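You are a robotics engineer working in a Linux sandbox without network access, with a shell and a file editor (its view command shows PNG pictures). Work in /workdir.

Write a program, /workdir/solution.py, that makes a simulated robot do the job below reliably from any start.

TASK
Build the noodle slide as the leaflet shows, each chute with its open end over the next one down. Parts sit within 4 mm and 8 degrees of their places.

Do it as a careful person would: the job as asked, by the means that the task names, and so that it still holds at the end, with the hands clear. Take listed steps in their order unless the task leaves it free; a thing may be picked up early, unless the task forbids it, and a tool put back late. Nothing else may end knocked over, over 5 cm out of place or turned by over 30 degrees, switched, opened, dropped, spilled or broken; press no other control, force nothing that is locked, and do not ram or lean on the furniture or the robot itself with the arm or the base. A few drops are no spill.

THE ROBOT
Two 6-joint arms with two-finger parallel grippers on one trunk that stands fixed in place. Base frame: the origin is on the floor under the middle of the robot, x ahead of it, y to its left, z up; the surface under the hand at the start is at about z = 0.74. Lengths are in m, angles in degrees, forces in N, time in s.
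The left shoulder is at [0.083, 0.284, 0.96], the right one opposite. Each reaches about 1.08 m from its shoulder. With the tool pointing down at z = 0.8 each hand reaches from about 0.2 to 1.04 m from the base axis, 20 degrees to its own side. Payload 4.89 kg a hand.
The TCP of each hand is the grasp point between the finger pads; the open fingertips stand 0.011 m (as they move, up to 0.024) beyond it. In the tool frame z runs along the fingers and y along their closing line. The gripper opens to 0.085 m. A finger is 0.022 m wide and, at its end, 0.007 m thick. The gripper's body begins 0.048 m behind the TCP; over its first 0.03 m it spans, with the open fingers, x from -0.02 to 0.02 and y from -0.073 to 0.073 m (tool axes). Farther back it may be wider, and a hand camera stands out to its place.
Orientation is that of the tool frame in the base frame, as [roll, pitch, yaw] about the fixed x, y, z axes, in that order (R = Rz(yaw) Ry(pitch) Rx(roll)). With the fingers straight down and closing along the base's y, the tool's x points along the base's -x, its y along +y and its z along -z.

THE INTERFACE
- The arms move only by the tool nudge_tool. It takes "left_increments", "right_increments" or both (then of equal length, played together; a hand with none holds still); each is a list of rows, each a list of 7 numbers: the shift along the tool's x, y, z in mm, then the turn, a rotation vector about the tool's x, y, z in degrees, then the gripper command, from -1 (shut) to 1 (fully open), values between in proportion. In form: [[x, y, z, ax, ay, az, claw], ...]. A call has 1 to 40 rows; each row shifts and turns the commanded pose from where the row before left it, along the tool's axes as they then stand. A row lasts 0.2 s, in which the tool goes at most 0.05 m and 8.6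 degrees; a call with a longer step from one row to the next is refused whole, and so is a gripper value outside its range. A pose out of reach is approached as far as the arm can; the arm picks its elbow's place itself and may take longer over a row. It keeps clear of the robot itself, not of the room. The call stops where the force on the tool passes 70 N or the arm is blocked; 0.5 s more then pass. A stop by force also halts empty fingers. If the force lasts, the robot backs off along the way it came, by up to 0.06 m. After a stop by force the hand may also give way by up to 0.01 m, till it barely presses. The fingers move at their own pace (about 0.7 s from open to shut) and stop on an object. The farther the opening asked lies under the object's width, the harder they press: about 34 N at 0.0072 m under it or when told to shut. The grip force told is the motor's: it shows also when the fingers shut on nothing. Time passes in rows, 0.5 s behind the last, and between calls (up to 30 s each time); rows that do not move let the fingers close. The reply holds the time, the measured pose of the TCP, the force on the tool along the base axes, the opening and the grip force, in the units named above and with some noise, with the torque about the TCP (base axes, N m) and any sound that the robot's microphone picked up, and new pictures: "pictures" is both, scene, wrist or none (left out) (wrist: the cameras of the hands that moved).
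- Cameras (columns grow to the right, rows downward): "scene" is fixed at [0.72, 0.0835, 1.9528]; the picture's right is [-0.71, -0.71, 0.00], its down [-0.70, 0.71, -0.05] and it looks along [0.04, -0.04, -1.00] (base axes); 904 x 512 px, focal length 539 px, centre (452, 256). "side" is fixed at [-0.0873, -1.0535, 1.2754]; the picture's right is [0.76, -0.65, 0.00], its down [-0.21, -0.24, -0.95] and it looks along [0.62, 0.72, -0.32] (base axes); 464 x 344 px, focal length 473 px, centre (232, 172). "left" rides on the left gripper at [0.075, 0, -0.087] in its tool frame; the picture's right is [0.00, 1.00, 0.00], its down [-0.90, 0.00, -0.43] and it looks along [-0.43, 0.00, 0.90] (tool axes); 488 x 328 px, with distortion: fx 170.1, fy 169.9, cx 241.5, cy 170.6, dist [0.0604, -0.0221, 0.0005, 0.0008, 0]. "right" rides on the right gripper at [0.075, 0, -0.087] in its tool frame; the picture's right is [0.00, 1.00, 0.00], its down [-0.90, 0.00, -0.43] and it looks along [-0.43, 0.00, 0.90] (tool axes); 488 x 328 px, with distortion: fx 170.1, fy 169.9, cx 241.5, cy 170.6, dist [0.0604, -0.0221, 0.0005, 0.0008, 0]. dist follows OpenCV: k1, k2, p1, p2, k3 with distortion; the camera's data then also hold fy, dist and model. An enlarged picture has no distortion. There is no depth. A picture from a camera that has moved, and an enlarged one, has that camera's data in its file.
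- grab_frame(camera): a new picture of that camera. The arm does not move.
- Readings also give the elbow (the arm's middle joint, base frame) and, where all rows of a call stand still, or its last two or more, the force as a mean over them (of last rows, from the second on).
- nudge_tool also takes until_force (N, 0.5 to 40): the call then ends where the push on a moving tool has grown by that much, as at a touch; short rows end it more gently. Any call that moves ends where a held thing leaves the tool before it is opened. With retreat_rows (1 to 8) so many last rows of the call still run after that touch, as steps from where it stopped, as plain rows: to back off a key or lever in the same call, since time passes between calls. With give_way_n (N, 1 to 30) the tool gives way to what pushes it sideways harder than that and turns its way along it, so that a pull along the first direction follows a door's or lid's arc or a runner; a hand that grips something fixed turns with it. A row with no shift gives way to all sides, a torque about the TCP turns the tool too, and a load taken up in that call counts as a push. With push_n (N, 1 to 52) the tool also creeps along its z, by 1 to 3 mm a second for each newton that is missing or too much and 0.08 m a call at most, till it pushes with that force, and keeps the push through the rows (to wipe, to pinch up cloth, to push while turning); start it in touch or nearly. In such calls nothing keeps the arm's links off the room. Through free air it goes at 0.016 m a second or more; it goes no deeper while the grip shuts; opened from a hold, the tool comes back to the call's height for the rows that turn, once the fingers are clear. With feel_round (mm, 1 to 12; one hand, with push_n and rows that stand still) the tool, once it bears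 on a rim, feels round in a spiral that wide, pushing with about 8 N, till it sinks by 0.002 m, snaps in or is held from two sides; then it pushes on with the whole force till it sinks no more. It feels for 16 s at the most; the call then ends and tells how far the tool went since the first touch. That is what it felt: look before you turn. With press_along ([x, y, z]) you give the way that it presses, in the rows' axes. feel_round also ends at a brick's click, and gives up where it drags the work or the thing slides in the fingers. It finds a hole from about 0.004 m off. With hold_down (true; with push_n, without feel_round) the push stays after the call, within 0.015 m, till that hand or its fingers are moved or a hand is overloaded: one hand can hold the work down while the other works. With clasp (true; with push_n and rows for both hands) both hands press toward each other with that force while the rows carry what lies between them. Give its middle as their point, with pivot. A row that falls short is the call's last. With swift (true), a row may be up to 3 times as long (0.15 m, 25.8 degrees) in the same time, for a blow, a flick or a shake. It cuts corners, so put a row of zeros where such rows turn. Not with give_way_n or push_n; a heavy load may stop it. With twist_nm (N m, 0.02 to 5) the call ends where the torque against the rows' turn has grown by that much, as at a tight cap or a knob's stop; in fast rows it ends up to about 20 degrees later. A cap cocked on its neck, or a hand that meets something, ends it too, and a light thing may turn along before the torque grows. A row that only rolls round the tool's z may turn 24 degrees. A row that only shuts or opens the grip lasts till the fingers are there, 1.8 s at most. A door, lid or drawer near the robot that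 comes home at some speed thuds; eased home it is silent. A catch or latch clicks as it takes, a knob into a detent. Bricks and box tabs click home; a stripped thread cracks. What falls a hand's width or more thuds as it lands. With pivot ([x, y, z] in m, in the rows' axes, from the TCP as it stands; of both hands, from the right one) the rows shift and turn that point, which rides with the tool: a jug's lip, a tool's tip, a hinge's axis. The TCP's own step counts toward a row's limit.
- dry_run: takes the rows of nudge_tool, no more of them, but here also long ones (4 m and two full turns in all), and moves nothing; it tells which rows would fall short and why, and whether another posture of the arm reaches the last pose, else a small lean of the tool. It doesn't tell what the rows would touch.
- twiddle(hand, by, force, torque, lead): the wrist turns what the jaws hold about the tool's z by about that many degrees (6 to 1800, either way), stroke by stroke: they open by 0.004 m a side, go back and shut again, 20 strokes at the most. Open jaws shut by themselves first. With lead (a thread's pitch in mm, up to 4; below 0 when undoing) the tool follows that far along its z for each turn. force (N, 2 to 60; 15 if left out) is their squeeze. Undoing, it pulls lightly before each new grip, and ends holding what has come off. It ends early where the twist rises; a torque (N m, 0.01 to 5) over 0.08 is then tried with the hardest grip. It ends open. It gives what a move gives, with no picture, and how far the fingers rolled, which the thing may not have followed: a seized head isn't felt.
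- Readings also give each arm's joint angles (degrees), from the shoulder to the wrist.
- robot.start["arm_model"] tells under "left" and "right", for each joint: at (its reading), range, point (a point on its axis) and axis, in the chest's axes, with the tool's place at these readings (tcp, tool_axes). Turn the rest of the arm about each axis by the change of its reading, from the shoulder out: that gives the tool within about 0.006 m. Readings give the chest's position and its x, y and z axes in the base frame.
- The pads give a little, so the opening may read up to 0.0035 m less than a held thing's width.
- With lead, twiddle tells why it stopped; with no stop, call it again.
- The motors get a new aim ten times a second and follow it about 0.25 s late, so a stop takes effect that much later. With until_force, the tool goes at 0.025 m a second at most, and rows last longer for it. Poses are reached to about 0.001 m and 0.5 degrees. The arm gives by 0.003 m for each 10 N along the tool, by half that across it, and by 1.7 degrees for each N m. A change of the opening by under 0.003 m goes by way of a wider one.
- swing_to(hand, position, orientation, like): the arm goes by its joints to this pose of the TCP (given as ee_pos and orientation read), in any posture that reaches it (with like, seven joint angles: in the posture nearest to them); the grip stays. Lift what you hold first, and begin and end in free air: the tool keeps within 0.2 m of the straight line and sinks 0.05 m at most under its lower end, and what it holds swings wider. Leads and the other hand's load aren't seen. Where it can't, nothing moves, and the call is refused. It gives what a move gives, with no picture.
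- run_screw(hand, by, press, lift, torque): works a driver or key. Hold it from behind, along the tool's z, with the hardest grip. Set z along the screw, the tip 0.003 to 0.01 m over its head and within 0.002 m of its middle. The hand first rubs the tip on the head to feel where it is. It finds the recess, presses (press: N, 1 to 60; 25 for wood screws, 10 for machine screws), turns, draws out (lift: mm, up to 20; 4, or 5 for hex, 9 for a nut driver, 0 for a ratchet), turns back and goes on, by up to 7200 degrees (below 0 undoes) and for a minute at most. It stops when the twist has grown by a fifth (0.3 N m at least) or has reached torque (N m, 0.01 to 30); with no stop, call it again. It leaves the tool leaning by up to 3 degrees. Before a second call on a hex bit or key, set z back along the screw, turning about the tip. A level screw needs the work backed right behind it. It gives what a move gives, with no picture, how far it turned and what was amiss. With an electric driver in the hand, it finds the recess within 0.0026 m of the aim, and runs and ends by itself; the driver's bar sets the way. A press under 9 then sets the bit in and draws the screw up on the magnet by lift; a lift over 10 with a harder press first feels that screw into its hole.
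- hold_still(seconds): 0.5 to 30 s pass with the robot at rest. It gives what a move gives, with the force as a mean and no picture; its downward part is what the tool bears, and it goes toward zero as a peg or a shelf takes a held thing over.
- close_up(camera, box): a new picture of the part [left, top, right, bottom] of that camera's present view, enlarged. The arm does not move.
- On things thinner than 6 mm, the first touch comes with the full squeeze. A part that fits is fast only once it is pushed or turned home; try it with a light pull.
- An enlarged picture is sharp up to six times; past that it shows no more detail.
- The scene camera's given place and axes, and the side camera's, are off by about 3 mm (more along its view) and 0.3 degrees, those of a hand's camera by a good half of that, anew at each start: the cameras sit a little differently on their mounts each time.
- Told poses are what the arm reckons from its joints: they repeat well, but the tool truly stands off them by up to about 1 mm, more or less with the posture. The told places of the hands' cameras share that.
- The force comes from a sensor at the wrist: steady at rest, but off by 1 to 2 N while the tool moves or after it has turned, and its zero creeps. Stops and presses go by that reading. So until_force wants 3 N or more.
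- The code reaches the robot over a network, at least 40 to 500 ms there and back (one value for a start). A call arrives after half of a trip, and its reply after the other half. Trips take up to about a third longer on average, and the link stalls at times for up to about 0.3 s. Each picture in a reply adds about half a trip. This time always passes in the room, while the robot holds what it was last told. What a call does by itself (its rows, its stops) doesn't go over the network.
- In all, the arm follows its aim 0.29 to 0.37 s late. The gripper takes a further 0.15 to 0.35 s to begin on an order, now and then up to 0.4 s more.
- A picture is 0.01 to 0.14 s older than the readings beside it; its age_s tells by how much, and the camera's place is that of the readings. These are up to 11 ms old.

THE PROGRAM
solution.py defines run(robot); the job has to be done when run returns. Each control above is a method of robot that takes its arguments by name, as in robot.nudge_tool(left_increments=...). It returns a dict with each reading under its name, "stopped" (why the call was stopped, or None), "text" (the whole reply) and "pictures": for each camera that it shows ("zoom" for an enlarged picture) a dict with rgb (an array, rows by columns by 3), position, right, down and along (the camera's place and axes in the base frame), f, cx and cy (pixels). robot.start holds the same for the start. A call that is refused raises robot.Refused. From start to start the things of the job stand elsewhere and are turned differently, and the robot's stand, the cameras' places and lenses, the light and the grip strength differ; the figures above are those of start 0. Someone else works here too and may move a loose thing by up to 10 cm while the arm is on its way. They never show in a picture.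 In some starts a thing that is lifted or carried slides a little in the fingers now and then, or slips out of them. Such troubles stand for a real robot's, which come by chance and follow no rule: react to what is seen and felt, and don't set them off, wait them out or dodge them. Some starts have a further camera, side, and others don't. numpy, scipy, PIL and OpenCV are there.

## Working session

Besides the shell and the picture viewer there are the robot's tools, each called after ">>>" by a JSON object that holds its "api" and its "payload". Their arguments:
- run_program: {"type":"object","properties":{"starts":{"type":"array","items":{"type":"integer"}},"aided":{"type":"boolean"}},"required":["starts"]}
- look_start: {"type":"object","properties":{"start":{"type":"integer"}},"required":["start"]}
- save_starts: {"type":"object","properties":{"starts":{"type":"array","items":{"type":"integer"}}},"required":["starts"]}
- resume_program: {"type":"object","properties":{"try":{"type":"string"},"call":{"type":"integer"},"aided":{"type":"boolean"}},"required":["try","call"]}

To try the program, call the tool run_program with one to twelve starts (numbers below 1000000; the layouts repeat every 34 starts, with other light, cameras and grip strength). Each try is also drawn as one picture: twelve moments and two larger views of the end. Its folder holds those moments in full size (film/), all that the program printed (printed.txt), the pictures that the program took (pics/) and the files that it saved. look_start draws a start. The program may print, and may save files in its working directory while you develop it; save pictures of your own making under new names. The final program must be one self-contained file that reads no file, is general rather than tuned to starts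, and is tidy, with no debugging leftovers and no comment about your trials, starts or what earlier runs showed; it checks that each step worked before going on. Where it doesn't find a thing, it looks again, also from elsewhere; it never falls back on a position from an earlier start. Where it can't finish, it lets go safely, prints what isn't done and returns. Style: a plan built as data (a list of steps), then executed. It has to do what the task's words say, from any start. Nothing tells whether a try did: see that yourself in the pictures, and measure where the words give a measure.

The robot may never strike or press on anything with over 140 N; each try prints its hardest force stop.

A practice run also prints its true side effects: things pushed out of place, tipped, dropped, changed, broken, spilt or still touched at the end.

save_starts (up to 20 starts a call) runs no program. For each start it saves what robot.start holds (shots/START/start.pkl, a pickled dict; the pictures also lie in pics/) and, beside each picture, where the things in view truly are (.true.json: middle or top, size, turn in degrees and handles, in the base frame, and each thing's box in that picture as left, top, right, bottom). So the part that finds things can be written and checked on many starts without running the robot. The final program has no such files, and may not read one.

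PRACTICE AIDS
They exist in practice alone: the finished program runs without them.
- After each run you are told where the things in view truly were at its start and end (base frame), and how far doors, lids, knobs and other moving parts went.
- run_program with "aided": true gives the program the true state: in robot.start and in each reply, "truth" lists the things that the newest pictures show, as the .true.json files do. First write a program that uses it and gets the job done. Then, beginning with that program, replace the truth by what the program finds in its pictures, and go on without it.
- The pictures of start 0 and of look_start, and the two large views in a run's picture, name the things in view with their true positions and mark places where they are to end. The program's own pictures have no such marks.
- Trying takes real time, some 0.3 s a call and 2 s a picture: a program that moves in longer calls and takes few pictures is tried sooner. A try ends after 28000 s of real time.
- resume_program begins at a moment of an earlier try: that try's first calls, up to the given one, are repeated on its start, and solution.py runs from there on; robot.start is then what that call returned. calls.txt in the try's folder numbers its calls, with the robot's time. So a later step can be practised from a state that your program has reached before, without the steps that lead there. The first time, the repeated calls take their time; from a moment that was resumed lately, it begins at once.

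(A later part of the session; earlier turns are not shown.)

```bash
cd /workdir; wc -l src/*.py dev/*.py; cat dev/build.sh; cat src/10_geom.py src/20_shapes.py
```

```text
    77 src/10_geom.py
   146 src/20_shapes.py
   102 src/22_robot.py
    96 src/25_kinds.py
   113 src/30_fit.py
   126 src/32_fit.py
   133 src/34_search.py
   104 src/40_arm.py
   186 src/50_plan.py
   506 src/60_job.py
    13 dev/data.py
    57 dev/debug.py
   105 dev/kin0.py
    28 dev/meas.py
    13 dev/mont.py
    60 dev/plan_test.py
    18 dev/rect.py
    51 dev/shapefit.py
  1083 dev/sol.py
    14 dev/stats1.py
     6 dev/t.py
     7 dev/truth.py
    43 dev/util.py
  3087 total
#!/bin/bash
cd /workdir; cat src/*.py > solution.py; [ "$1" = final ] || cat dev/debug.py >> solution.py; python3 -c "import time;t=time.time();import solution;print('ok',round(time.time()-t,1))"
import collections
import functools
import itertools
import math

import cv2
import numpy as np
from scipy.spatial import cKDTree
from scipy.spatial.transform import Rotation

MM = 0.001
X_AXIS, Y_AXIS, Z_AXIS = np.eye(3)


# ---------------------------------------------------------------- poses

def shift(x=0.0, y=0.0, z=0.0):
    pose = np.eye(4)
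    pose[:3, 3] = x, y, z
    return pose


def turn(axis, degrees):
    pose = np.eye(4)
    pose[:3, :3] = cv2.Rodrigues(np.asarray(axis, float) * math.radians(degrees))[0]
    return pose


def inverse(pose):
    out = np.eye(4)
    out[:3, :3] = pose[:3, :3].T
    out[:3, 3] = -pose[:3, :3].T @ pose[:3, 3]
    return out


def carry(pose, points):
    return points @ pose[:3, :3].T + pose[:3, 3]


def from_twist(twist):
    pose = shift(*twist[:3])
    pose[:3, :3] = cv2.Rodrigues(np.array(twist[3:], float))[0]
    return pose


def to_twist(pose):
    return np.r_[pose[:3, 3], Rotation.from_matrix(pose[:3, :3]).as_rotvec()]


def gap(a, b):
    """Distance and angle (degrees) between two poses."""
    twist = to_twist(inverse(a) @ b)
    return np.linalg.norm(twist[:3]), math.degrees(np.linalg.norm(twist[3:]))


def between(a, b, share):
    """The pose that share of the straight way from a to b."""
    return a @ from_twist(to_twist(inverse(a) @ b) * share)


def unit(vectors):
    return vectors / (np.linalg.norm(vectors, axis=-1, keepdims=True) + 1e-12)


def tilt_of(pose):
    return math.degrees(math.acos(np.clip(pose[2, 2], -1, 1)))


def pointing(heading, lean=0.0):
    """Tool pointing down, then leaned toward the heading; the camera trails behind it."""
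    return turn(Z_AXIS, heading) @ turn(Y_AXIS, 180 - lean)


def spread(mm, degrees):
    """Standard deviations of a twist; each argument is one value or three."""
    return np.r_[np.broadcast_to(mm, 3) * MM, np.radians(np.broadcast_to(degrees, 3))]


# ---------------------------------------------------------------- shapes (drawn in mm)

OTHER, GREEN, PALE, YELLOW, RED, BROWN, BLUE, DARK, WHITE, WOOD = range(10)


def circle(radius, z, x=0.0, y=0.0, count=36):
    a = np.arange(count) * 2 * math.pi / count
    return np.c_[x + radius * np.cos(a), y + radius * np.sin(a), np.full(count, z)]


def oblong(x0, x1, y0, y1, z, corner=0.0):
    centres = [(x1 - corner, y1 - corner), (x0 + corner, y1 - corner),
               (x0 + corner, y0 + corner), (x1 - corner, y0 + corner)]
    steps = np.linspace(0, 1, 5) if corner else [0]
    return np.array([(x + corner * math.cos((k + s) * math.pi / 2),
                      y + corner * math.sin((k + s) * math.pi / 2), z)
                     for k, (x, y) in enumerate(centres) for s in steps])


def solid(rings, colour, pose=np.eye(4)):
    """Triangles of the closed body through the rings, and their colour."""
    rings = carry(pose, np.array(rings, float)) * MM
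    ends = [np.broadcast_to(ring.mean(0), (1,) + ring.shape) for ring in (rings[0], rings[-1])]
    rings = np.concatenate([ends[0], rings, ends[1]])
    onward = np.roll(rings, -1, 1)
    faces = np.concatenate([np.stack(corners, 2).reshape(-1, 3, 3) for corners in (
        (rings[:-1], onward[:-1], onward[1:]), (rings[:-1], onward[1:], rings[1:]))])
    areas = np.linalg.norm(np.cross(faces[:, 1] - faces[:, 0], faces[:, 2] - faces[:, 0]), axis=1)
    faces = faces[areas > 1e-12]
    return (faces if np.linalg.det(faces).sum() > 0 else faces[:, ::-1]), colour


def turned(profile, colour, pose=np.eye(4), count=36):
    return solid([circle(r, z, count=count) for r, z in profile], colour, pose)


def block(x0, x1, y0, y1, z0, z1, colour=OTHER, pose=np.eye(4)):
    return solid([oblong(x0, x1, y0, y1, z) for z in (z0, z1)], colour, pose)


class Shape:
    """Closed bodies with their faces, edges and a cloud of surface points."""

    def __init__(self, *bodies, spacing=4 * MM):
        self.faces = np.concatenate([faces for faces, _ in bodies])
        self.colours = np.concatenate([np.broadcast_to(c, len(f)) for f, c in bodies])
        cross = np.cross(self.faces[:, 1] - self.faces[:, 0], self.faces[:, 2] - self.faces[:, 0])
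        self.normals = unit(cross)
        self.hulls = [np.unique(faces.reshape(-1, 3).round(6), axis=0) for faces, _ in bodies]
        self.corners = np.concatenate(self.hulls)
        self.middle = (self.corners.min(0) + self.corners.max(0)) / 2
        self.radius = np.linalg.norm(self.corners - self.middle, axis=1).max()
        self.body = np.concatenate([np.full(len(f), k) for k, (f, _) in enumerate(bodies)])
        self._find_edges()
        self._scatter(np.linalg.norm(cross, axis=1) / 2, spacing)

    def _find_edges(self):
        keys = np.round(self.faces * 1e6).astype(int).tolist()
        seen, ends, sides = {}, [], []
        for face, k in itertools.product(range(len(keys)), range(3)):
            a, b = tuple(keys[face][k]), tuple(keys[face][(k + 1) % 3])
            other = seen.pop((self.body[face], b, a), None)
            if other is None:
                seen[self.body[face], a, b] = face
            elif self.normals[face] @ self.normals[other] < 0.9995:
                line = np.linspace(a, b, 2 + int(math.dist(a, b) / 12000)) * 1e-6
                ends += zip(line[:-1], line[1:])
                sides += [(face, other)] * (len(line) - 1)
        self.edges, self.sides = np.array(ends), np.array(sides)
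        self.creased = np.prod(self.normals[self.sides], 1).sum(1) < 0.9

    def _scatter(self, areas, spacing):
        random = np.random.default_rng(0)
        chosen = random.choice(len(areas), int(3 * areas.sum() / spacing ** 2), p=areas / areas.sum())
        inner = np.einsum('nk,nkj->nj', random.dirichlet([1, 1, 1], len(chosen)), self.faces[chosen])
        points = np.concatenate([self.edges[self.creased, 0], inner])
        self.cloud = points[np.unique(np.floor(points / spacing), axis=0, return_index=True)[1]]

    def patches(self, eye):
        """Colour and corners of each patch that faces the eye, in the order for painting them."""
        facing = (self.normals * (eye - self.faces[:, 0])).sum(1) > 0
        order = 10 * self.body - self.colours
        return [(-key % 10, self.faces[facing & (order == key)].reshape(-1, 3)) for key in np.unique(order[facing])]


def peg(x, y, z, colour):
    return solid([oblong(x - half, x + half, y - half, y + half, z + level)
                  for half, level in ((6, 0), (6, 10), (4, 12))], colour)


def post_shape(height, colour):
    profile = [(12.7, 0), (12.7, height - 8), (13.7, height - 7), (13, height - 6), (13, height)]
    return Shape(turned(profile, colour), peg(0, 0, height, colour))


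def chute_shape():
    tipped = shift(0, 0, 36.4) @ turn(Y_AXIS, 3)
    arc = [(math.cos(a), -math.sin(a)) for a in np.linspace(0, math.pi, 15)]
    faces, _ = solid([[(x, r * y, r * z) for x, r in ((-67, 16.9), (-67, 20.3), (64 + 1.5 * z, 20.3),
                                                      (64 + 1.5 * z, 16.9))] for y, z in arc], GREEN, tipped)
    outside = np.linalg.norm(carry(inverse(tipped), faces / MM)[..., 1:], axis=2).min(1) > 20
    end = solid([[(x, 20.7 * y, 20.7 * z) for y, z in arc] for x in (-71, -67)], GREEN, tipped)
    return Shape(turned([(13.2, 0), (13.2, 16)], GREEN), (faces, np.where(outside, GREEN, PALE)), end)


def spout_shape():
    return Shape(turned([(15, 0), (15, 35), (14, 36.3), (7.5, 37.6), (1, 38)], RED),
                 turned([(7, 13), (7, 47)], RED, shift(0, 0, 29.5) @ turn(Y_AXIS, 97), 24))


def cup_shape(foot=31.0, neck=38.0, rim=40.5, mouth=37.0, height=42.0, lip=4.0, floor=3.0):
    return Shape(turned([(foot, 0), (neck, height - lip), (rim, height - lip), (rim, height),
                         (mouth, height), (foot - 2, floor)], YELLOW, count=48))


def wheel_shape():
    profile = [(3, -24), (3, -13), (22, -13), (22, -11), (20.5, -11)]
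    return Shape(turned(profile + [(r, -z) for r, z in profile[::-1]], BROWN, turn(X_AXIS, -90)))


def base_shape(pegs, ring_at, wheel_at, plate=14.0, basin=(-145, 33, -98, 32), rim=34.0, wall=3.0,
               floor=16.0, ring=(36.5, 33.5, 22.0), fork=(10.0, 15.0, 19.0, 38.0, 50.0), corner=10.0):
    x0, x1, y0, y1 = basin
    inside = (x0 + wall, x1 - wall, y0 + wall, y1 - wall)
    bodies = [solid([oblong(-155, 155, -107, 107, z, 16) for z in (0, plate)], WHITE),
              solid([oblong(*basin, plate, corner), oblong(*basin, rim, corner),
                     oblong(*inside, rim, corner - wall), oblong(*inside, floor, corner - wall)], BLUE),
              turned([(ring[0], floor), (ring[0], ring[2]), (ring[1], ring[2]), (ring[1], floor + 0.01)],
                     BLUE, shift(*ring_at), 48)]
    bodies += [peg(x, y, plate, DARK) for x, y in pegs]
    half, near, far, seat, top = fork
    for side in (-1, 1):
        ys = sorted((side * near, side * far))
        bodies.append(block(-half, half, *ys, floor, seat, BLUE, shift(*wheel_at)))
        for way in (-1, 1):
            bodies.append(solid([oblong(*sorted((way * x, way * half)), *ys, z)
                                 for x, z in ((3.6, seat), (3.6, top - 6), (7.5, top))],
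                                BLUE, shift(*wheel_at)))
    return Shape(*bodies)



def leaflet_shape():
    card = solid([oblong(0, 297, -210, 210, z) for z in (-1, 0)], WHITE, shift(0, 0, 6) @ turn(Y_AXIS, -60))
    return Shape(card, spacing=9 * MM)
```

```bash
cd /workdir; cat src/22_robot.py src/25_kinds.py src/30_fit.py
```

```text
# ---------------------------------------------------------------- the robot's own geometry

def finger_tip(opening):
    """How far the fingertips stand beyond the TCP."""
    return (math.sqrt(57 ** 2 - (opening / MM / 2 - 5.7) ** 2) - 32.5) * MM


class Gripper:
    """Fingers, palm and camera in the tool frame, as six-sided bodies."""
    made = {}

    @classmethod
    def at(cls, opening):
        key = round(opening / MM)
        if key not in cls.made:
            cls.made[key] = cls(key)
        return cls.made[key]

    def __init__(self, opening):
        y, z = opening / 2, finger_tip(opening * MM) / MM
        elbow = -68 - 0.3 * max(opening - 26, 0)
        finger = [(11, [(y, z), (y + 7, z), (y + 7, z - 37), (y, z - 37)]),
                  (8, [(y + 7, z - 6), (y + 13, z - 6), (y + 14, z - 37), (y + 7, z - 37)]),
                  (18, [(y + 1, z - 36), (y + 15, z - 36), (20, -80), (6, -74)]),
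                  (14, [(y + 13, z - 32), (y + 33, z - 42), (73, elbow), (38, -88)])]
        bodies = [solid([[(x, side * b, c) for b, c in section] for x in (-half, half)], DARK)
                  for half, section in finger for side in (-1, 1)]
        bodies += [solid([oblong(-15, 15, -24, 24, -47), oblong(-28, 28, -43, 43, -82)], DARK),
                   block(-30, 30, -43, 43, -100, -82), block(-58, -30, -18, 18, -122, -81),
                   solid([oblong(66, 98, -15, 15, -83), oblong(30, 98, -15, 15, -122)], DARK)]
        self.faces = np.concatenate([faces for faces, _ in bodies[:-1]])
        self.hulls = [np.unique(faces.reshape(-1, 3), axis=0) for faces, _ in bodies]
        self.corners = np.concatenate(self.hulls)
        planes = []
        for (faces, _), hull in zip(bodies, self.hulls):
            normals = unit(np.cross(faces[:, 1] - faces[:, 0], faces[:, 2] - faces[:, 0]))
            normals = np.resize(np.unique(normals.round(4), axis=0), (6, 3))
            planes.append(np.c_[normals, -(hull @ normals.T).max(0)])
        self.planes = np.array(planes).transpose(2, 1, 0).reshape(4, -1).astype(np.float32)

    def distances(self, points):
        """Least distance of any of the points from each body."""
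        heights = points.astype(np.float32) @ self.planes[:3] + self.planes[3]
        return heights.reshape(-1, 6, len(self.hulls)).max(1).min(0, initial=1.0)


class Linkage:
    """Closed-form kinematics of one arm with its elbow up and its wrist outward."""

    def __init__(self, start, side):
        model = start['arm_model'][side]
        points, across = np.array(model['point']), np.array(model['axis'][1])
        flat = points - np.outer((points - points[0]) @ across, across)
        self.sign = 1 if side == 'left' else -1
        self.root = np.array(start['chest position']) + points[0]
        self.upper, self.fore = np.linalg.norm(flat[[3, 4]] - flat[[1, 3]], axis=1)
        self.link = abs((points[6] - points[4]) @ model['axis'][5])
        self.offset = (points[5] - points[0]) @ across
        self.length = (np.array(model['tcp']) - points[5]) @ model['tool_axes'][2]
        self.limits = np.array(model['range'])[[0, 1, 3, 4, 5, 6]] + (4, -4)
        self.limits[2, 0], self.limits[4] = 12, (25, 155)

    def solve(self, poses):
        """Joint angles (degrees) for tool poses, and whether each is within reach."""
        x_tool, z_tool = poses[..., :3, 0], poses[..., :3, 2]
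        wrist = poses[..., :3, 3] - self.length * z_tool - self.root
        radial = np.sqrt(np.maximum(wrist[..., 0] ** 2 + wrist[..., 1] ** 2 - self.offset ** 2, 1e-6))
        pan = np.arctan2(wrist[..., 1], wrist[..., 0]) - np.arctan2(self.offset, radial)
        out = np.stack([np.cos(pan), np.sin(pan), 0 * pan], -1)
        across = np.cross(Z_AXIS, out)
        link = unit(np.cross(z_tool, across))
        rise = np.arctan2(link[..., 2], (link * out).sum(-1))
        x, z = radial - self.link * np.cos(rise), wrist[..., 2] - self.link * np.sin(rise)
        elbow = np.arccos(np.clip((x * x + z * z - self.upper ** 2 - self.fore ** 2)
                                  / (2 * self.upper * self.fore), -1, 1))
        lift = np.arctan2(x, z) - np.arctan2(self.fore * np.sin(elbow), self.upper + self.fore * np.cos(elbow))
        sway = np.arcsin(np.clip((z_tool * across).sum(-1), -1, 1))
        roll = np.arctan2((np.cross(link, x_tool) * z_tool).sum(-1), -(link * x_tool).sum(-1))
        joints = np.degrees(np.stack([-self.sign * pan, lift, elbow, lift + elbow + rise,
                                      math.pi / 2 + self.sign * sway, self.sign * roll], -1))
        return joints, ((joints >= self.limits[:, 0]) & (joints <= self.limits[:, 1])).all(-1)

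    def place(self, joints):
        """Tool pose and the chain of points from shoulder to gripper for joint angles."""
        pan, lift, elbow, pitch, sway, roll = np.radians(joints)
        out = np.array([math.cos(pan), -self.sign * math.sin(pan), 0])
        across = np.array([-out[1], out[0], 0])
        upper, fore, link = (out * math.sin(a) + Z_AXIS * math.cos(a)
                             for a in (lift, lift + elbow, lift + elbow - pitch + math.pi / 2))
        down = Z_AXIS * -(link @ out) + out * link[2]
        z_tool = down * math.sin(sway) - self.sign * across * math.cos(sway)
        side = across * math.sin(sway) + self.sign * down * math.cos(sway)
        x_tool = -link * math.cos(roll) - self.sign * side * math.sin(roll)
        y_tool = side * math.cos(roll) - self.sign * link * math.sin(roll)
        chain = np.cumsum([self.root + self.offset * across, self.upper * upper, -self.offset * across,
                           self.fore * fore, self.offset * across, self.link * link,
                           (self.length - 0.11) * z_tool], axis=0)
        pose = np.eye(4)
        pose[:3] = np.array([x_tool, y_tool, z_tool, chain[5] + self.length * z_tool]).T
        return pose, chain



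# ---------------------------------------------------------------- the kinds of parts

class Grip:
    """A way to hold a part: the pads meet it at centre, and their tips reach bite beyond that."""

    def __init__(self, centre, frame, width, bite, cost):
        self.width, self.cost = width * MM, cost
        self.pose = shift(*np.multiply(centre, MM)) @ frame @ shift(0, 0, bite * MM - finger_tip(self.width))
        self.opening = self.width + 13 * MM
        self.fits = None


def post_grips(height):
    levels = ((height - 17, 15, 0), (height / 2, 8, 1)) if height > 50 else ((24, 9, 0), (26, 5, 0.4), (18, 8, 1))
    return [Grip((0, 0, level), pointing(heading, lean), 26, bite, cost + (lean < 0))
            for heading in range(0, 360, 15) for lean in range(-135, 136, 15) for level, bite, cost in levels]


def chute_grips():
    grips = []
    for heading, lean in itertools.product((0, 180), range(-135, 136, 15)):
        frame = pointing(heading, lean)
        for x in (0, -25, 25):
            level, cost = 34 - x * 0.052, (lean < 0) + abs(x) / 25
            grips += [Grip((x, 0, level), turn(X_AXIS, roll) @ frame, 40, 10, cost + (roll / 12) ** 2)
                      for roll in (0, -8, 8, -15, 15)]
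            grips += [Grip((x, side * 17, level - 5), turn(X_AXIS, -side * 25) @ frame, 7, 4, cost + 4)
                      for side in (-1, 1) if abs(lean) <= 45]
        if abs(lean) <= 60:
            grips.append(Grip((-69, 0, 40), turn(Y_AXIS, 3) @ pointing(heading + 90, lean), 4, 11, 4 + (lean < 0)))
    return grips


def spout_grips():
    return [Grip((0, 0, level), pointing(heading, lean), 30, bite, cost + (lean < 0))
            for heading in (0, 15, 30, 150, 165, 180, 195, 210, 330, 345) for lean in range(-135, 136, 15)
            for level, bite, cost in ((24, 9, 0), (26, 5, 0.4), (18, 8, 1))]


def cup_grips():
    return [Grip((37 * math.cos(math.radians(a)), 37 * math.sin(math.radians(a)), 36),
                 turn(Z_AXIS, a) @ turn(Y_AXIS, 8) @ pointing(heading, lean), 6, 6, lean < 0)
            for a in range(0, 360, 15) for heading in (-90, 90) for lean in range(-60, 61, 15)]


def wheel_grips():
    grips = []
    for spin, heading in itertools.product(range(0, 360, 15), (0, 180)):
        spun = turn(Y_AXIS, spin)
        grips += [Grip((0, 0, 0), spun @ pointing(heading + 90, lean), 44, 7 - abs(lean) / 15, 0.5 + (lean < 0))
                  for lean in range(-45, 46, 15)]
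        grips.append(Grip((0, 0, 0), spun @ pointing(heading), 48, 8, 0))
    return grips


class Kind:
    """A sort of thing. rests are the ways it can lie, the proper one first; twins are the turns
    that leave it the same; depth is how far it goes down into its seat."""

    def __init__(self, name, shape, colours, rests=(), twins=(np.eye(4),), grips=(), depth=12, height=0):
        self.name, self.shape, self.colours, self.grips = name, shape, colours, grips
        self.grip_poses = np.array([grip.pose for grip in grips])
        self.twins, self.depth, self.height = np.array(twins), depth * MM, height * MM
        self.rests = [shift(0, 0, -carry(r, shape.corners)[:, 2].min()) @ r for r in (np.eye(4), *rests)]


def turns(axis, step):
    return [turn(axis, angle) for angle in range(0, 360, step)]


SITES = {'first peg': (-132, 81, 14), 'second peg': (-40, 81, 14), 'third peg': (65.3, 81, 14),
         'fourth peg': (125.5, 32, 14), 'fifth peg': (77.3, -32.5, 14),
         'ring': (-91.6, -33, 16), 'forks': (-12, -33, 41.5)}
PEGS = [site for site in SITES if site.endswith('peg')]

BASE = Kind('base', base_shape([SITES[site][:2] for site in PEGS], SITES['ring'][:2], SITES['forks'][:2],
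                               basin=(-146, 34, -98, 32), rim=35, wall=2.5, ring=(36.5, 34.5, 21),
                               fork=(9.2, 15, 19, 38.5, 50), corner=12), (BLUE, WHITE, DARK))
LEAFLET = Kind('leaflet', leaflet_shape(), (WHITE,))
LEAFLET.rests = [np.eye(4)]
LONG_POST = Kind('long post', post_shape(72, GREEN), (GREEN, PALE), [turn(X_AXIS, 90)], turns(Z_AXIS, 90),
                 post_grips(72), height=72)
SHORT_POST = Kind('short post', post_shape(36, YELLOW), (YELLOW,), [turn(X_AXIS, 90)], turns(Z_AXIS, 90),
                  post_grips(36), height=36)
CHUTE = Kind('chute', chute_shape(), (GREEN, PALE),
             [turn(Y_AXIS, -16), turn(X_AXIS, 78), turn(X_AXIS, -78), turn(Y_AXIS, -93), turn(Y_AXIS, 177)],
             grips=chute_grips())
SPOUT = Kind('spout', spout_shape(), (RED,),
             [turn(Y_AXIS, 10) @ turn(X_AXIS, 90), turn(Y_AXIS, 10) @ turn(X_AXIS, -90), turn(Y_AXIS, 175)],
             grips=spout_grips())
CUP = Kind('cup', cup_shape(), (YELLOW,), [turn(X_AXIS, 76), turn(X_AXIS, 180)], turns(Z_AXIS, 15), cup_grips(),
           depth=7)
WHEEL = Kind('water wheel', wheel_shape(), (BROWN,), [turn(X_AXIS, 60)],
             [flip @ spin for flip in turns(Z_AXIS, 180) for spin in turns(Y_AXIS, 15)], wheel_grips(), depth=32)


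# ---------------------------------------------------------------- pictures

COLOUR_RANGES = [  # label, hue in degrees, saturation, value
    (WHITE, (0, 361), (0.0, 0.17), (0, 999)),
    (DARK, (0, 361), (0.0, 0.3), (0, 85)),
    (WOOD, (24, 45), (0.2, 1.1), (40, 999)),
    (PALE, (45, 85), (0.13, 1.1), (40, 999)),
    (YELLOW, (37, 54), (0.45, 1.1), (40, 999)),
    (YELLOW, (35, 54), (0.5, 1.1), (40, 999)),
    (YELLOW, (33.5, 54), (0.57, 1.1), (40, 999)),
    (GREEN, (85, 160), (0.17, 1.1), (12, 999)),
    (BLUE, (170, 235), (0.17, 1.1), (50, 999)),
    (BROWN, (12, 26), (0.35, 1.1), (10, 150)),
    (RED, (0, 12), (0.4, 1.1), (50, 999)),
    (RED, (345, 361), (0.4, 1.1), (50, 999))]

LIKENESS = np.eye(10)  # how well a label (column) bears out an expected colour (row)
for expected, seen, worth in ((GREEN, PALE, 0.5), (PALE, GREEN, 0.4), (PALE, WHITE, 0.3), (PALE, YELLOW, 0.5),
                              (YELLOW, PALE, 0.5), (YELLOW, WOOD, 0.3), (BROWN, DARK, 0.5), (BROWN, RED, 0.4),
                              (BROWN, OTHER, 0.5), (RED, BROWN, 0.5), (DARK, WHITE, 0.6), (WHITE, DARK, 0.6),
                              (BLUE, WHITE, 0.3), (BLUE, OTHER, 0.5)):
    LIKENESS[expected, seen] = worth


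def label_colours(image):
    hsv = cv2.cvtColor(image, cv2.COLOR_RGB2HSV)
    labels = np.full(image.shape[:2], OTHER, np.uint8)
    for label, *ranges in COLOUR_RANGES:
        labels[cv2.inRange(hsv, *zip(*[map(float, r) for r in ranges])) > 0] = label
    return labels


def stitch(whole, tiles, zoom):
    """One enlarged picture from a plain one and close-ups of it."""
    out = dict(whole, f=whole['f'] * zoom, cx=whole['cx'] * zoom, cy=whole['cy'] * zoom,
               rgb=cv2.resize(whole['rgb'], None, fx=zoom, fy=zoom, interpolation=cv2.INTER_CUBIC))
    size = out['rgb'].shape[1::-1]
    for tile in tiles:
        scale = out['f'] / tile['f']
        warp = np.array([[scale, 0, out['cx'] - 0.5 - scale * (tile['cx'] - 0.5)],
                         [0, scale, out['cy'] - 0.5 - scale * (tile['cy'] - 0.5)]])
        covered = cv2.warpAffine(np.full(tile['rgb'].shape[:2], 255, np.uint8), warp, size) == 255
        sharp = cv2.warpAffine(tile['rgb'], warp, size)[covered]
        out['rgb'][covered] = np.clip(sharp * np.float32(out['rgb'][covered].mean(0) / sharp.mean(0)), 0, 255)
    return out


class View:
    """A picture with its camera; mount corrects the told place of the camera, gains its colours."""

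    def __init__(self, picture, mount=np.eye(4), gains=(1.0, 1.0, 1.0)):
        self.told = np.eye(4)
        self.told[:3] = np.array([picture[k] for k in ('right', 'down', 'along', 'position')]).T
        self.told[:3, :3] = Rotation.from_matrix(self.told[:3, :3]).as_matrix()
        self.mount = mount
        self.f, self.centre = picture['f'], np.array([picture['cx'], picture['cy']]) - 0.5
        self.rgb = np.ascontiguousarray(picture['rgb'])
        self.size = np.array(self.rgb.shape[1::-1])
        self.blind = np.zeros(self.rgb.shape[:2], np.uint8)
        self.develop(gains)

    def develop(self, gains):
        smooth = cv2.GaussianBlur(self.rgb.astype(np.float32), (0, 0), 0.8) * np.float32(gains)
        self.image = smooth * np.float32(180 / np.percentile(smooth[::4, ::4].max(2), 85))
        self.labels = label_colours(cv2.GaussianBlur(self.image, (0, 0), 1.0))

    def balance(self, region):
        """Take the palest things within a convex region for white; returns the gains."""
        inside = self.paint(np.zeros_like(self.blind), [region]) > self.blind
        colours = cv2.GaussianBlur(self.rgb, (0, 0), 1.5)[inside].astype(float)
        white = np.median(colours[colours.min(1) >= np.percentile(colours.min(1), 80)], axis=0)
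        self.develop(white.mean() / white)
        return white.mean() / white

    @property
    def camera(self):
        return self.told @ self.mount

    def project(self, points):
        """Pixels of points given in the camera's frame."""
        return self.f * points[..., :2] / np.maximum(points[..., 2:], 1e-4) + self.centre

    def pixels(self, points):
        return self.project(carry(inverse(self.camera), points))

    def point(self, pixel, height):
        """Where the ray through a pixel passes that height."""
        ray = self.camera[:3, :3] @ np.r_[(np.asarray(pixel) - self.centre) / self.f, 1]
        return self.camera[:3, 3] + ray * (height - self.camera[2, 3]) / min(ray[2], -0.05)

    def density(self, point):
        """Pixels per millimetre at a point."""
        return self.f * MM / max(carry(inverse(self.camera), point)[2], 0.03)

    def lookup(self, image, pixels, outside):
        index = np.rint(np.clip(pixels, -1, self.size)).astype(int)
        inside = ((index >= 0) & (index < self.size)).all(-1)
        index = index * inside[..., None]
        return np.where(inside, image[index[..., 1], index[..., 0]], outside)

    def paint(self, mask, hulls, pose=np.eye(4), value=1, corner=(0, 0), scale=1.0):
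        """Fill the outlines of convex bodies into a mask, which may be a scaled part of the picture."""
        placing = inverse(self.camera) @ pose
        for hull in hulls:
            local = carry(placing, hull)
            local = local[local[:, 2] > 5 * MM]
            if len(local) > 2:
                pixels = np.clip((self.project(local) - corner) * scale, -7000, 7000)
                outline = cv2.convexHull(pixels.astype(np.float32))
                cv2.fillConvexPoly(mask, np.rint(outline * 4).astype(np.int32), int(value), shift=2)
        return mask
```

```bash
cd /workdir; cat src/32_fit.py src/34_search.py
```

```text
# ---------------------------------------------------------------- fitting a shape to a picture's edges

def hidden(points, faces):
    """Which points lie behind any of the triangles, all given in the camera's frame."""
    if not len(faces) or not len(points):
        return np.zeros(len(points), bool)
    flat, corners = points[:, :2] / points[:, 2:], faces[..., :2] / np.maximum(faces[..., 2:], 1e-4)
    faces = faces[(corners.max(1) >= flat.min(0)).all(1) & (corners.min(1) <= flat.max(0)).all(1)]
    faces = faces[np.linalg.det(faces) < -1e-12]
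    nearer = points * (1 - 0.5 * MM / np.linalg.norm(points, axis=1, keepdims=True))
    weights = (nearer @ np.linalg.inv(faces).transpose(1, 2, 0).reshape(3, -1)).reshape(len(points), 3, -1)
    return ((weights.min(1) > 0) & (weights.sum(1) > 1)).any(1)


class Outline:
    """Points along the edges of a shape that a view shows, in the shape's frame.

    screens are the triangles of other things that may stand before it."""

    def __init__(self, shape, pose, view, screens=(), most=450):
        local = inverse(view.camera) @ pose
        eye = inverse(local)[:3, 3]
        facing = np.einsum('nkj,nj->nk', shape.normals[shape.sides], eye - shape.edges[:, 0]) > 0
        ends = carry(local, shape.edges)
        pixels = view.project(ends)
        shown = (facing[:, 0] != facing[:, 1]) | (shape.creased & facing[:, 0])
        shown &= (ends[..., 2] > 0.02).all(1) & ((pixels > -20) & (pixels < view.size + 20)).all(2).any(1)
        lengths = np.linalg.norm(pixels[:, 1] - pixels[:, 0], axis=1) * shown
        total = np.cumsum(lengths)
        self.spacing = max(3.0, total[-1] / most)
        marks = np.arange(self.spacing / 2, total[-1], self.spacing)
        edge = np.searchsorted(total, marks)
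        share = 1 - (total[edge] - marks) / lengths[edge]
        points = shape.edges[edge, 0] + share[:, None] * (shape.edges[edge, 1] - shape.edges[edge, 0])
        seen = carry(local, points)
        faces = [carry(local, shape.faces)] + [carry(inverse(view.camera), f) for f in screens]
        keep = (view.lookup(view.blind, view.project(seen), 1) == 0) & ~hidden(seen, np.concatenate(faces))
        edge, self.points, self.share = edge[keep], points[keep], share[keep]
        self.pixels = view.project(seen[keep])
        along = unit(pixels[edge, 1] - pixels[edge, 0])
        first = facing[edge, 0]
        self.normals = np.c_[-along[:, 1], along[:, 0]] * np.where(first, 1, -1)[:, None]
        self.colours = shape.colours[shape.sides[edge, np.where(first, 0, 1)]]
        self.border = facing[edge, 0] != facing[edge, 1]
        self.edge = edge


def find_edges(view, outline, reach):
    """Offset along each outward normal to the likeliest edge, its strength, and how its colour agrees."""
    steps = np.arange(-reach - 3, reach + 4, dtype=float)
    normals = outline.normals[:, None]
    line = outline.pixels[:, None] + steps[:, None] * normals
    sideways = normals[..., ::-1] * (1, -1)
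    profile = sum(cv2.remap(view.image, (line + s * sideways).astype(np.float32), None, cv2.INTER_LINEAR,
                            borderMode=cv2.BORDER_REPLICATE) for s in (-2, 0, 2)) / 3
    change = profile[:, 2:] - profile[:, :-2]
    grey = change.mean(2)
    strength = np.sqrt(grey ** 2 + 2 * ((change - grey[..., None]) ** 2).sum(2))
    strength *= 100 / (40 + profile[:, 1:-1].max(2))
    left, middle, right = strength[:, 1:-3], strength[:, 2:-2], strength[:, 3:-1]
    own = LIKENESS[outline.colours[:, None], view.lookup(view.labels, line, OTHER)]
    inside, beyond = np.maximum(own[:, :-6], own[:, 1:-5]), own[:, 6:]
    free = view.lookup(view.blind, line, 1) == 0
    worth = np.sqrt(middle) * (0.25 + inside) * (1 + outline.border[:, None] * np.maximum(inside - beyond, 0))
    worth *= (middle >= left) & (middle > right) & free[:, 1:-5] & free[:, 5:-1]
    worth *= np.exp(-0.7 * (steps[3:-3] / reach) ** 2)
    rows, best = np.arange(len(line)), worth.argmax(1)
    a, b, c = left[rows, best], middle[rows, best], right[rows, best]
    offsets = steps[3:-3][best] + np.clip(0.5 * (a - c) / np.minimum(a - 2 * b + c, -1e-6), -0.5, 0.5)
    return offsets, np.clip((b - 2) / 6, 0, 1) * (worth[rows, best] > 0), inside[rows, best]


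def agreement(shape, pose, views, screens=()):
    """The share of a shape's edges that the views bear out, in place and in colour."""
    marks = []
    for view in views:
        outline = Outline(shape, pose, view, screens)
        if len(outline.points):
            slack = max(1.2, 0.5 * view.density(carry(pose, shape.middle)))
            offsets, strength, colour = find_edges(view, outline, math.ceil(slack) + 1)
            marks.append(strength * np.exp(-0.5 * (offsets / slack) ** 2) * np.minimum(0.2 + colour, 1))
    return np.concatenate(marks).sum() / (10 + sum(map(len, marks))) if marks else 0.0


def fit(shape, pose, views, loose, frame=None, screens=(), reach=5.0, prior=None, mount_loose=None):
    """Move a shape until its edges lie on those in the views, looking reach millimetres far.

    loose says how far it may stray from prior, along the axes of frame. With mount_loose
    the mount of the views' camera is fitted too."""
    prior = pose if prior is None else prior
    frame = shift(*carry(prior, shape.middle)) if frame is None else frame
    twist = np.r_[to_twist(inverse(frame) @ pose @ inverse(prior) @ frame), to_twist(views[0].mount)]
    count = 6 if mount_loose is None else 12
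    stiffness = np.diag(np.r_[loose, loose if mount_loose is None else mount_loose][:count] ** -2.0)
    for share in (1, 0.6, 0.35, 0.2, 0.1, 0):
        found = []
        for view in views:
            outline = Outline(shape, pose, view, screens)
            if len(outline.points):
                density = view.density(carry(pose, outline.points.mean(0)))
                span = max(2, round(share * reach * density), round(0.6 * density))
                offsets, strength, _ = find_edges(view, outline, span)
                trust = strength * min(1, outline.spacing / density / 8) / (0.25 + (0.15 * density) ** 2)
                found.append((view, outline, outline.pixels + offsets[:, None] * outline.normals, trust, span))
        for narrowing in (1, 2, 3, 3):
            normal, right = stiffness.copy(), -stiffness @ twist[:count]
            for view, outline, targets, trust, span in found:
                points = carry(pose, outline.points)
                seen = carry(inverse(view.camera), points)
                errors = ((targets - view.project(seen)) * outline.normals).sum(1)
                slope = np.c_[outline.normals, -(outline.normals * seen[:, :2]).sum(1) / seen[:, 2]]
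                slope *= view.f / seen[:, 2:]
                pull = slope @ view.camera[:3, :3].T @ frame[:3, :3]
                lever = carry(inverse(frame), points) - twist[:3]
                rows = np.c_[pull, np.cross(lever, pull), -slope, -np.cross(seen, slope)][:, :count]
                weights = trust / (1 + (errors / max(span / narrowing, 1.0)) ** 2) ** 2
                normal += rows.T @ (rows * weights[:, None])
                right += rows.T @ (errors * weights)
            twist[:count] += np.linalg.solve(normal, right)
            pose = frame @ from_twist(twist[:6]) @ inverse(frame) @ prior
            if mount_loose is not None:
                for view in views:
                    view.mount = from_twist(twist[6:])
    return pose


# ---------------------------------------------------------------- finding things in a picture

TABLE = 0.74


def is_round(kind, rest):
    """Whether turning a resting thing about the vertical hardly changes its look."""
    return kind in (LONG_POST, SHORT_POST, CUP) and abs(rest[2, 2]) > 0.99


class Window:
    """A coarse cut-out round a pixel that tells for each colour how well the picture bears it out."""

    def __init__(self, view, pixel, radius, grain, colours, claimed, unknown):
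        density = view.density(view.point(pixel, TABLE + 0.02))
        self.view, self.grain, self.scale = view, grain, 1 / (grain * density)
        self.corner = np.asarray(pixel) - radius * density
        size = round(2 * radius / grain)
        warp = np.c_[np.eye(2), 0.25 / self.scale - self.corner] * 2 * self.scale

        def cut(image, outside):
            return cv2.warpAffine(image, warp, (2 * size, 2 * size), flags=cv2.INTER_NEAREST, borderValue=outside)

        labels, known = cut(view.labels, OTHER), cut(unknown, 1) == 0
        worth = (2 * LIKENESS[:, labels] * (cut(claimed, 0) > 0) - 1) * known
        worth[OTHER] = -0.7 * np.isin(labels, colours) * (cut(claimed, 0) > 0) * known
        self.evidence = worth.reshape(-1, size, 2, size, 2).mean((2, 4)).astype(np.float32)

    def slide(self, shape, pose):
        """Shift a shape level to where it covers the most of its colours and has the least of them
        round it; that area, and the pose."""
        view = self.view
        pixels = view.pixels(carry(pose, shape.corners))
        corner = pixels.min(0) - 3 / self.scale
        size = np.ceil(np.ptp(pixels, axis=0) * self.scale).astype(int) + 7
        if size.max() >= self.evidence.shape[1]:
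            return -1, pose
        stamp = np.zeros(size[::-1], np.uint8)
        for colour, corners in shape.patches(carry(inverse(pose), view.camera[:3, 3])):
            view.paint(stamp, [corners], pose, colour, corner, self.scale)
        near = cv2.dilate(stamp, np.ones((5, 5))) > 0
        scores = sum(cv2.matchTemplate(self.evidence[colour], np.float32(near & (stamp == colour)), cv2.TM_CCORR)
                     for colour in np.unique(stamp))
        _, score, _, at = cv2.minMaxLoc(scores)
        middle = carry(pose, shape.middle)
        moved = view.point(view.pixels(middle) + self.corner + np.divide(at, self.scale) - corner, middle[2])
        return score * self.grain ** 2, shift(*(moved - middle)) @ pose


def explain(view, kinds, pixel, claimed, unknown, level, screens=()):
    """The kind and pose that best explain the colours round a pixel, with the edges' agreement."""
    radius = max(kind.shape.radius for kind in kinds) / MM
    window = Window(view, pixel, 2.3 * radius, max(1.2, radius / 35), kinds[0].colours, claimed, unknown)
    guesses = []
    for kind in kinds:
        for order, rest in enumerate(kind.rests):
            yaws = [0] if is_round(kind, rest) else range(-40, 41, 5) if kind is LEAFLET else range(0, 360, 10)
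            scored = []
            for yaw in yaws:
                pose = shift(0, 0, level) @ turn(Z_AXIS, yaw) @ rest
                middle = carry(pose, kind.shape.middle)
                scored.append(window.slide(kind.shape, shift(*(view.point(pixel, middle[2]) - middle)) @ pose))
            for k, (score, pose) in enumerate(scored):
                if score >= max(scored[k - 1][0], scored[(k + 1) % len(scored)][0], 1):
                    score, pose = window.slide(kind.shape, pose)
                    odds = 1 if order == 0 else 0.88 if tilt_of(rest) < 30 else 0.75
                    guesses.append((score * odds, kind, pose, 0.2 if order == 0 else 4))
    best = (0, 0, None, None)
    for score, kind, pose, tilt in sorted(guesses, key=lambda guess: -guess[0])[:6]:
        if score > best[0]:
            pose = fit(kind.shape, pose, [view], spread((15, 15, 1), (tilt, tilt, 15)), screens=screens,
                       reach=3 + kind.shape.radius / MM / 15)
            quality = agreement(kind.shape, pose, [view], screens)
            best = max(best, (score * quality, quality, kind, pose), key=lambda entry: entry[0])
    return best[1:]


def blobs(view, colours, bounds, least, known):
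    """Masks of the connected areas of some colours that lie over the table, the largest first."""
    mask = np.uint8(np.isin(view.labels, colours) & (known == 0) & (view.blind == 0))
    mask = cv2.morphologyEx(cv2.morphologyEx(mask, cv2.MORPH_OPEN, np.ones((3, 3))), cv2.MORPH_CLOSE, np.ones((5, 5)))
    _, numbers, stats, centres = cv2.connectedComponentsWithStats(mask)
    for k in np.argsort(-stats[1:, cv2.CC_STAT_AREA])[:60] + 1:
        point = view.point(centres[k], TABLE + 0.02)
        inside = (point[:2] > bounds[0]).all() and (point[:2] < bounds[1]).all()
        if inside and stats[k, cv2.CC_STAT_AREA] > least * view.density(point) ** 2:
            yield np.uint8(numbers == k)


def thickest(mask):
    """The pixel deepest inside a mask, and its depth."""
    x, y, width, height = cv2.boundingRect(mask)
    depths = cv2.distanceTransform(np.pad(mask[y:y + height, x:x + width], 1), cv2.DIST_L2, 3)
    _, depth, _, at = cv2.minMaxLoc(depths)
    return np.add(at, (x - 1, y - 1)), depth


def find_large(view, kind, bounds, screens=()):
    """The pose of the base or the leaflet, or None."""
    found = []
    seeds = blobs(view, kind.colours[:1], bounds, 3000 if kind is BASE else 15000, view.blind)
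    for blob in itertools.islice(seeds, 4):
        rows, columns = np.nonzero(blob[::4, ::4])
        claimed = np.ones_like(blob) if kind is BASE else blob
        found.append(explain(view, [kind], (4 * columns.mean(), 4 * rows.mean()), claimed, view.blind, TABLE, screens))
    quality, _, pose = max(found, key=lambda entry: entry[0], default=(0, None, None))
    return pose if quality > 0.25 else None


def find_parts(view, kinds, bounds, known, level_at, screens=()):
    """Quality, kind and pose of every part in a view outside the known mask."""
    found, known = [], known | view.blind
    for colours in dict.fromkeys(kind.colours for kind in kinds):
        family = [kind for kind in kinds if kind.colours == colours]
        for blob in blobs(view, colours, bounds, 120, known):
            claimed = cv2.dilate(blob, np.ones((7, 7)))
            for _ in range(10):
                pixel, depth = thickest(blob) if blob.any() else ((0, 0), 0)
                point = view.point(pixel, TABLE + 0.02)
                density = view.density(point)
                if depth < 4 * density:
                    break
                quality, kind, pose = explain(view, family, pixel, claimed, known, level_at(point), screens)
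                if quality > 0.27:
                    found.append((quality, kind, pose))
                    covered = view.paint(np.zeros_like(blob), kind.shape.hulls, pose)
                    known |= covered
                    blob[cv2.dilate(covered, np.ones((round(4 * density) | 1,) * 2)) > 0] = 0
                else:
                    cv2.circle(blob, pixel.tolist(), round(depth + 20 * density), 0, -1)
    return found
```

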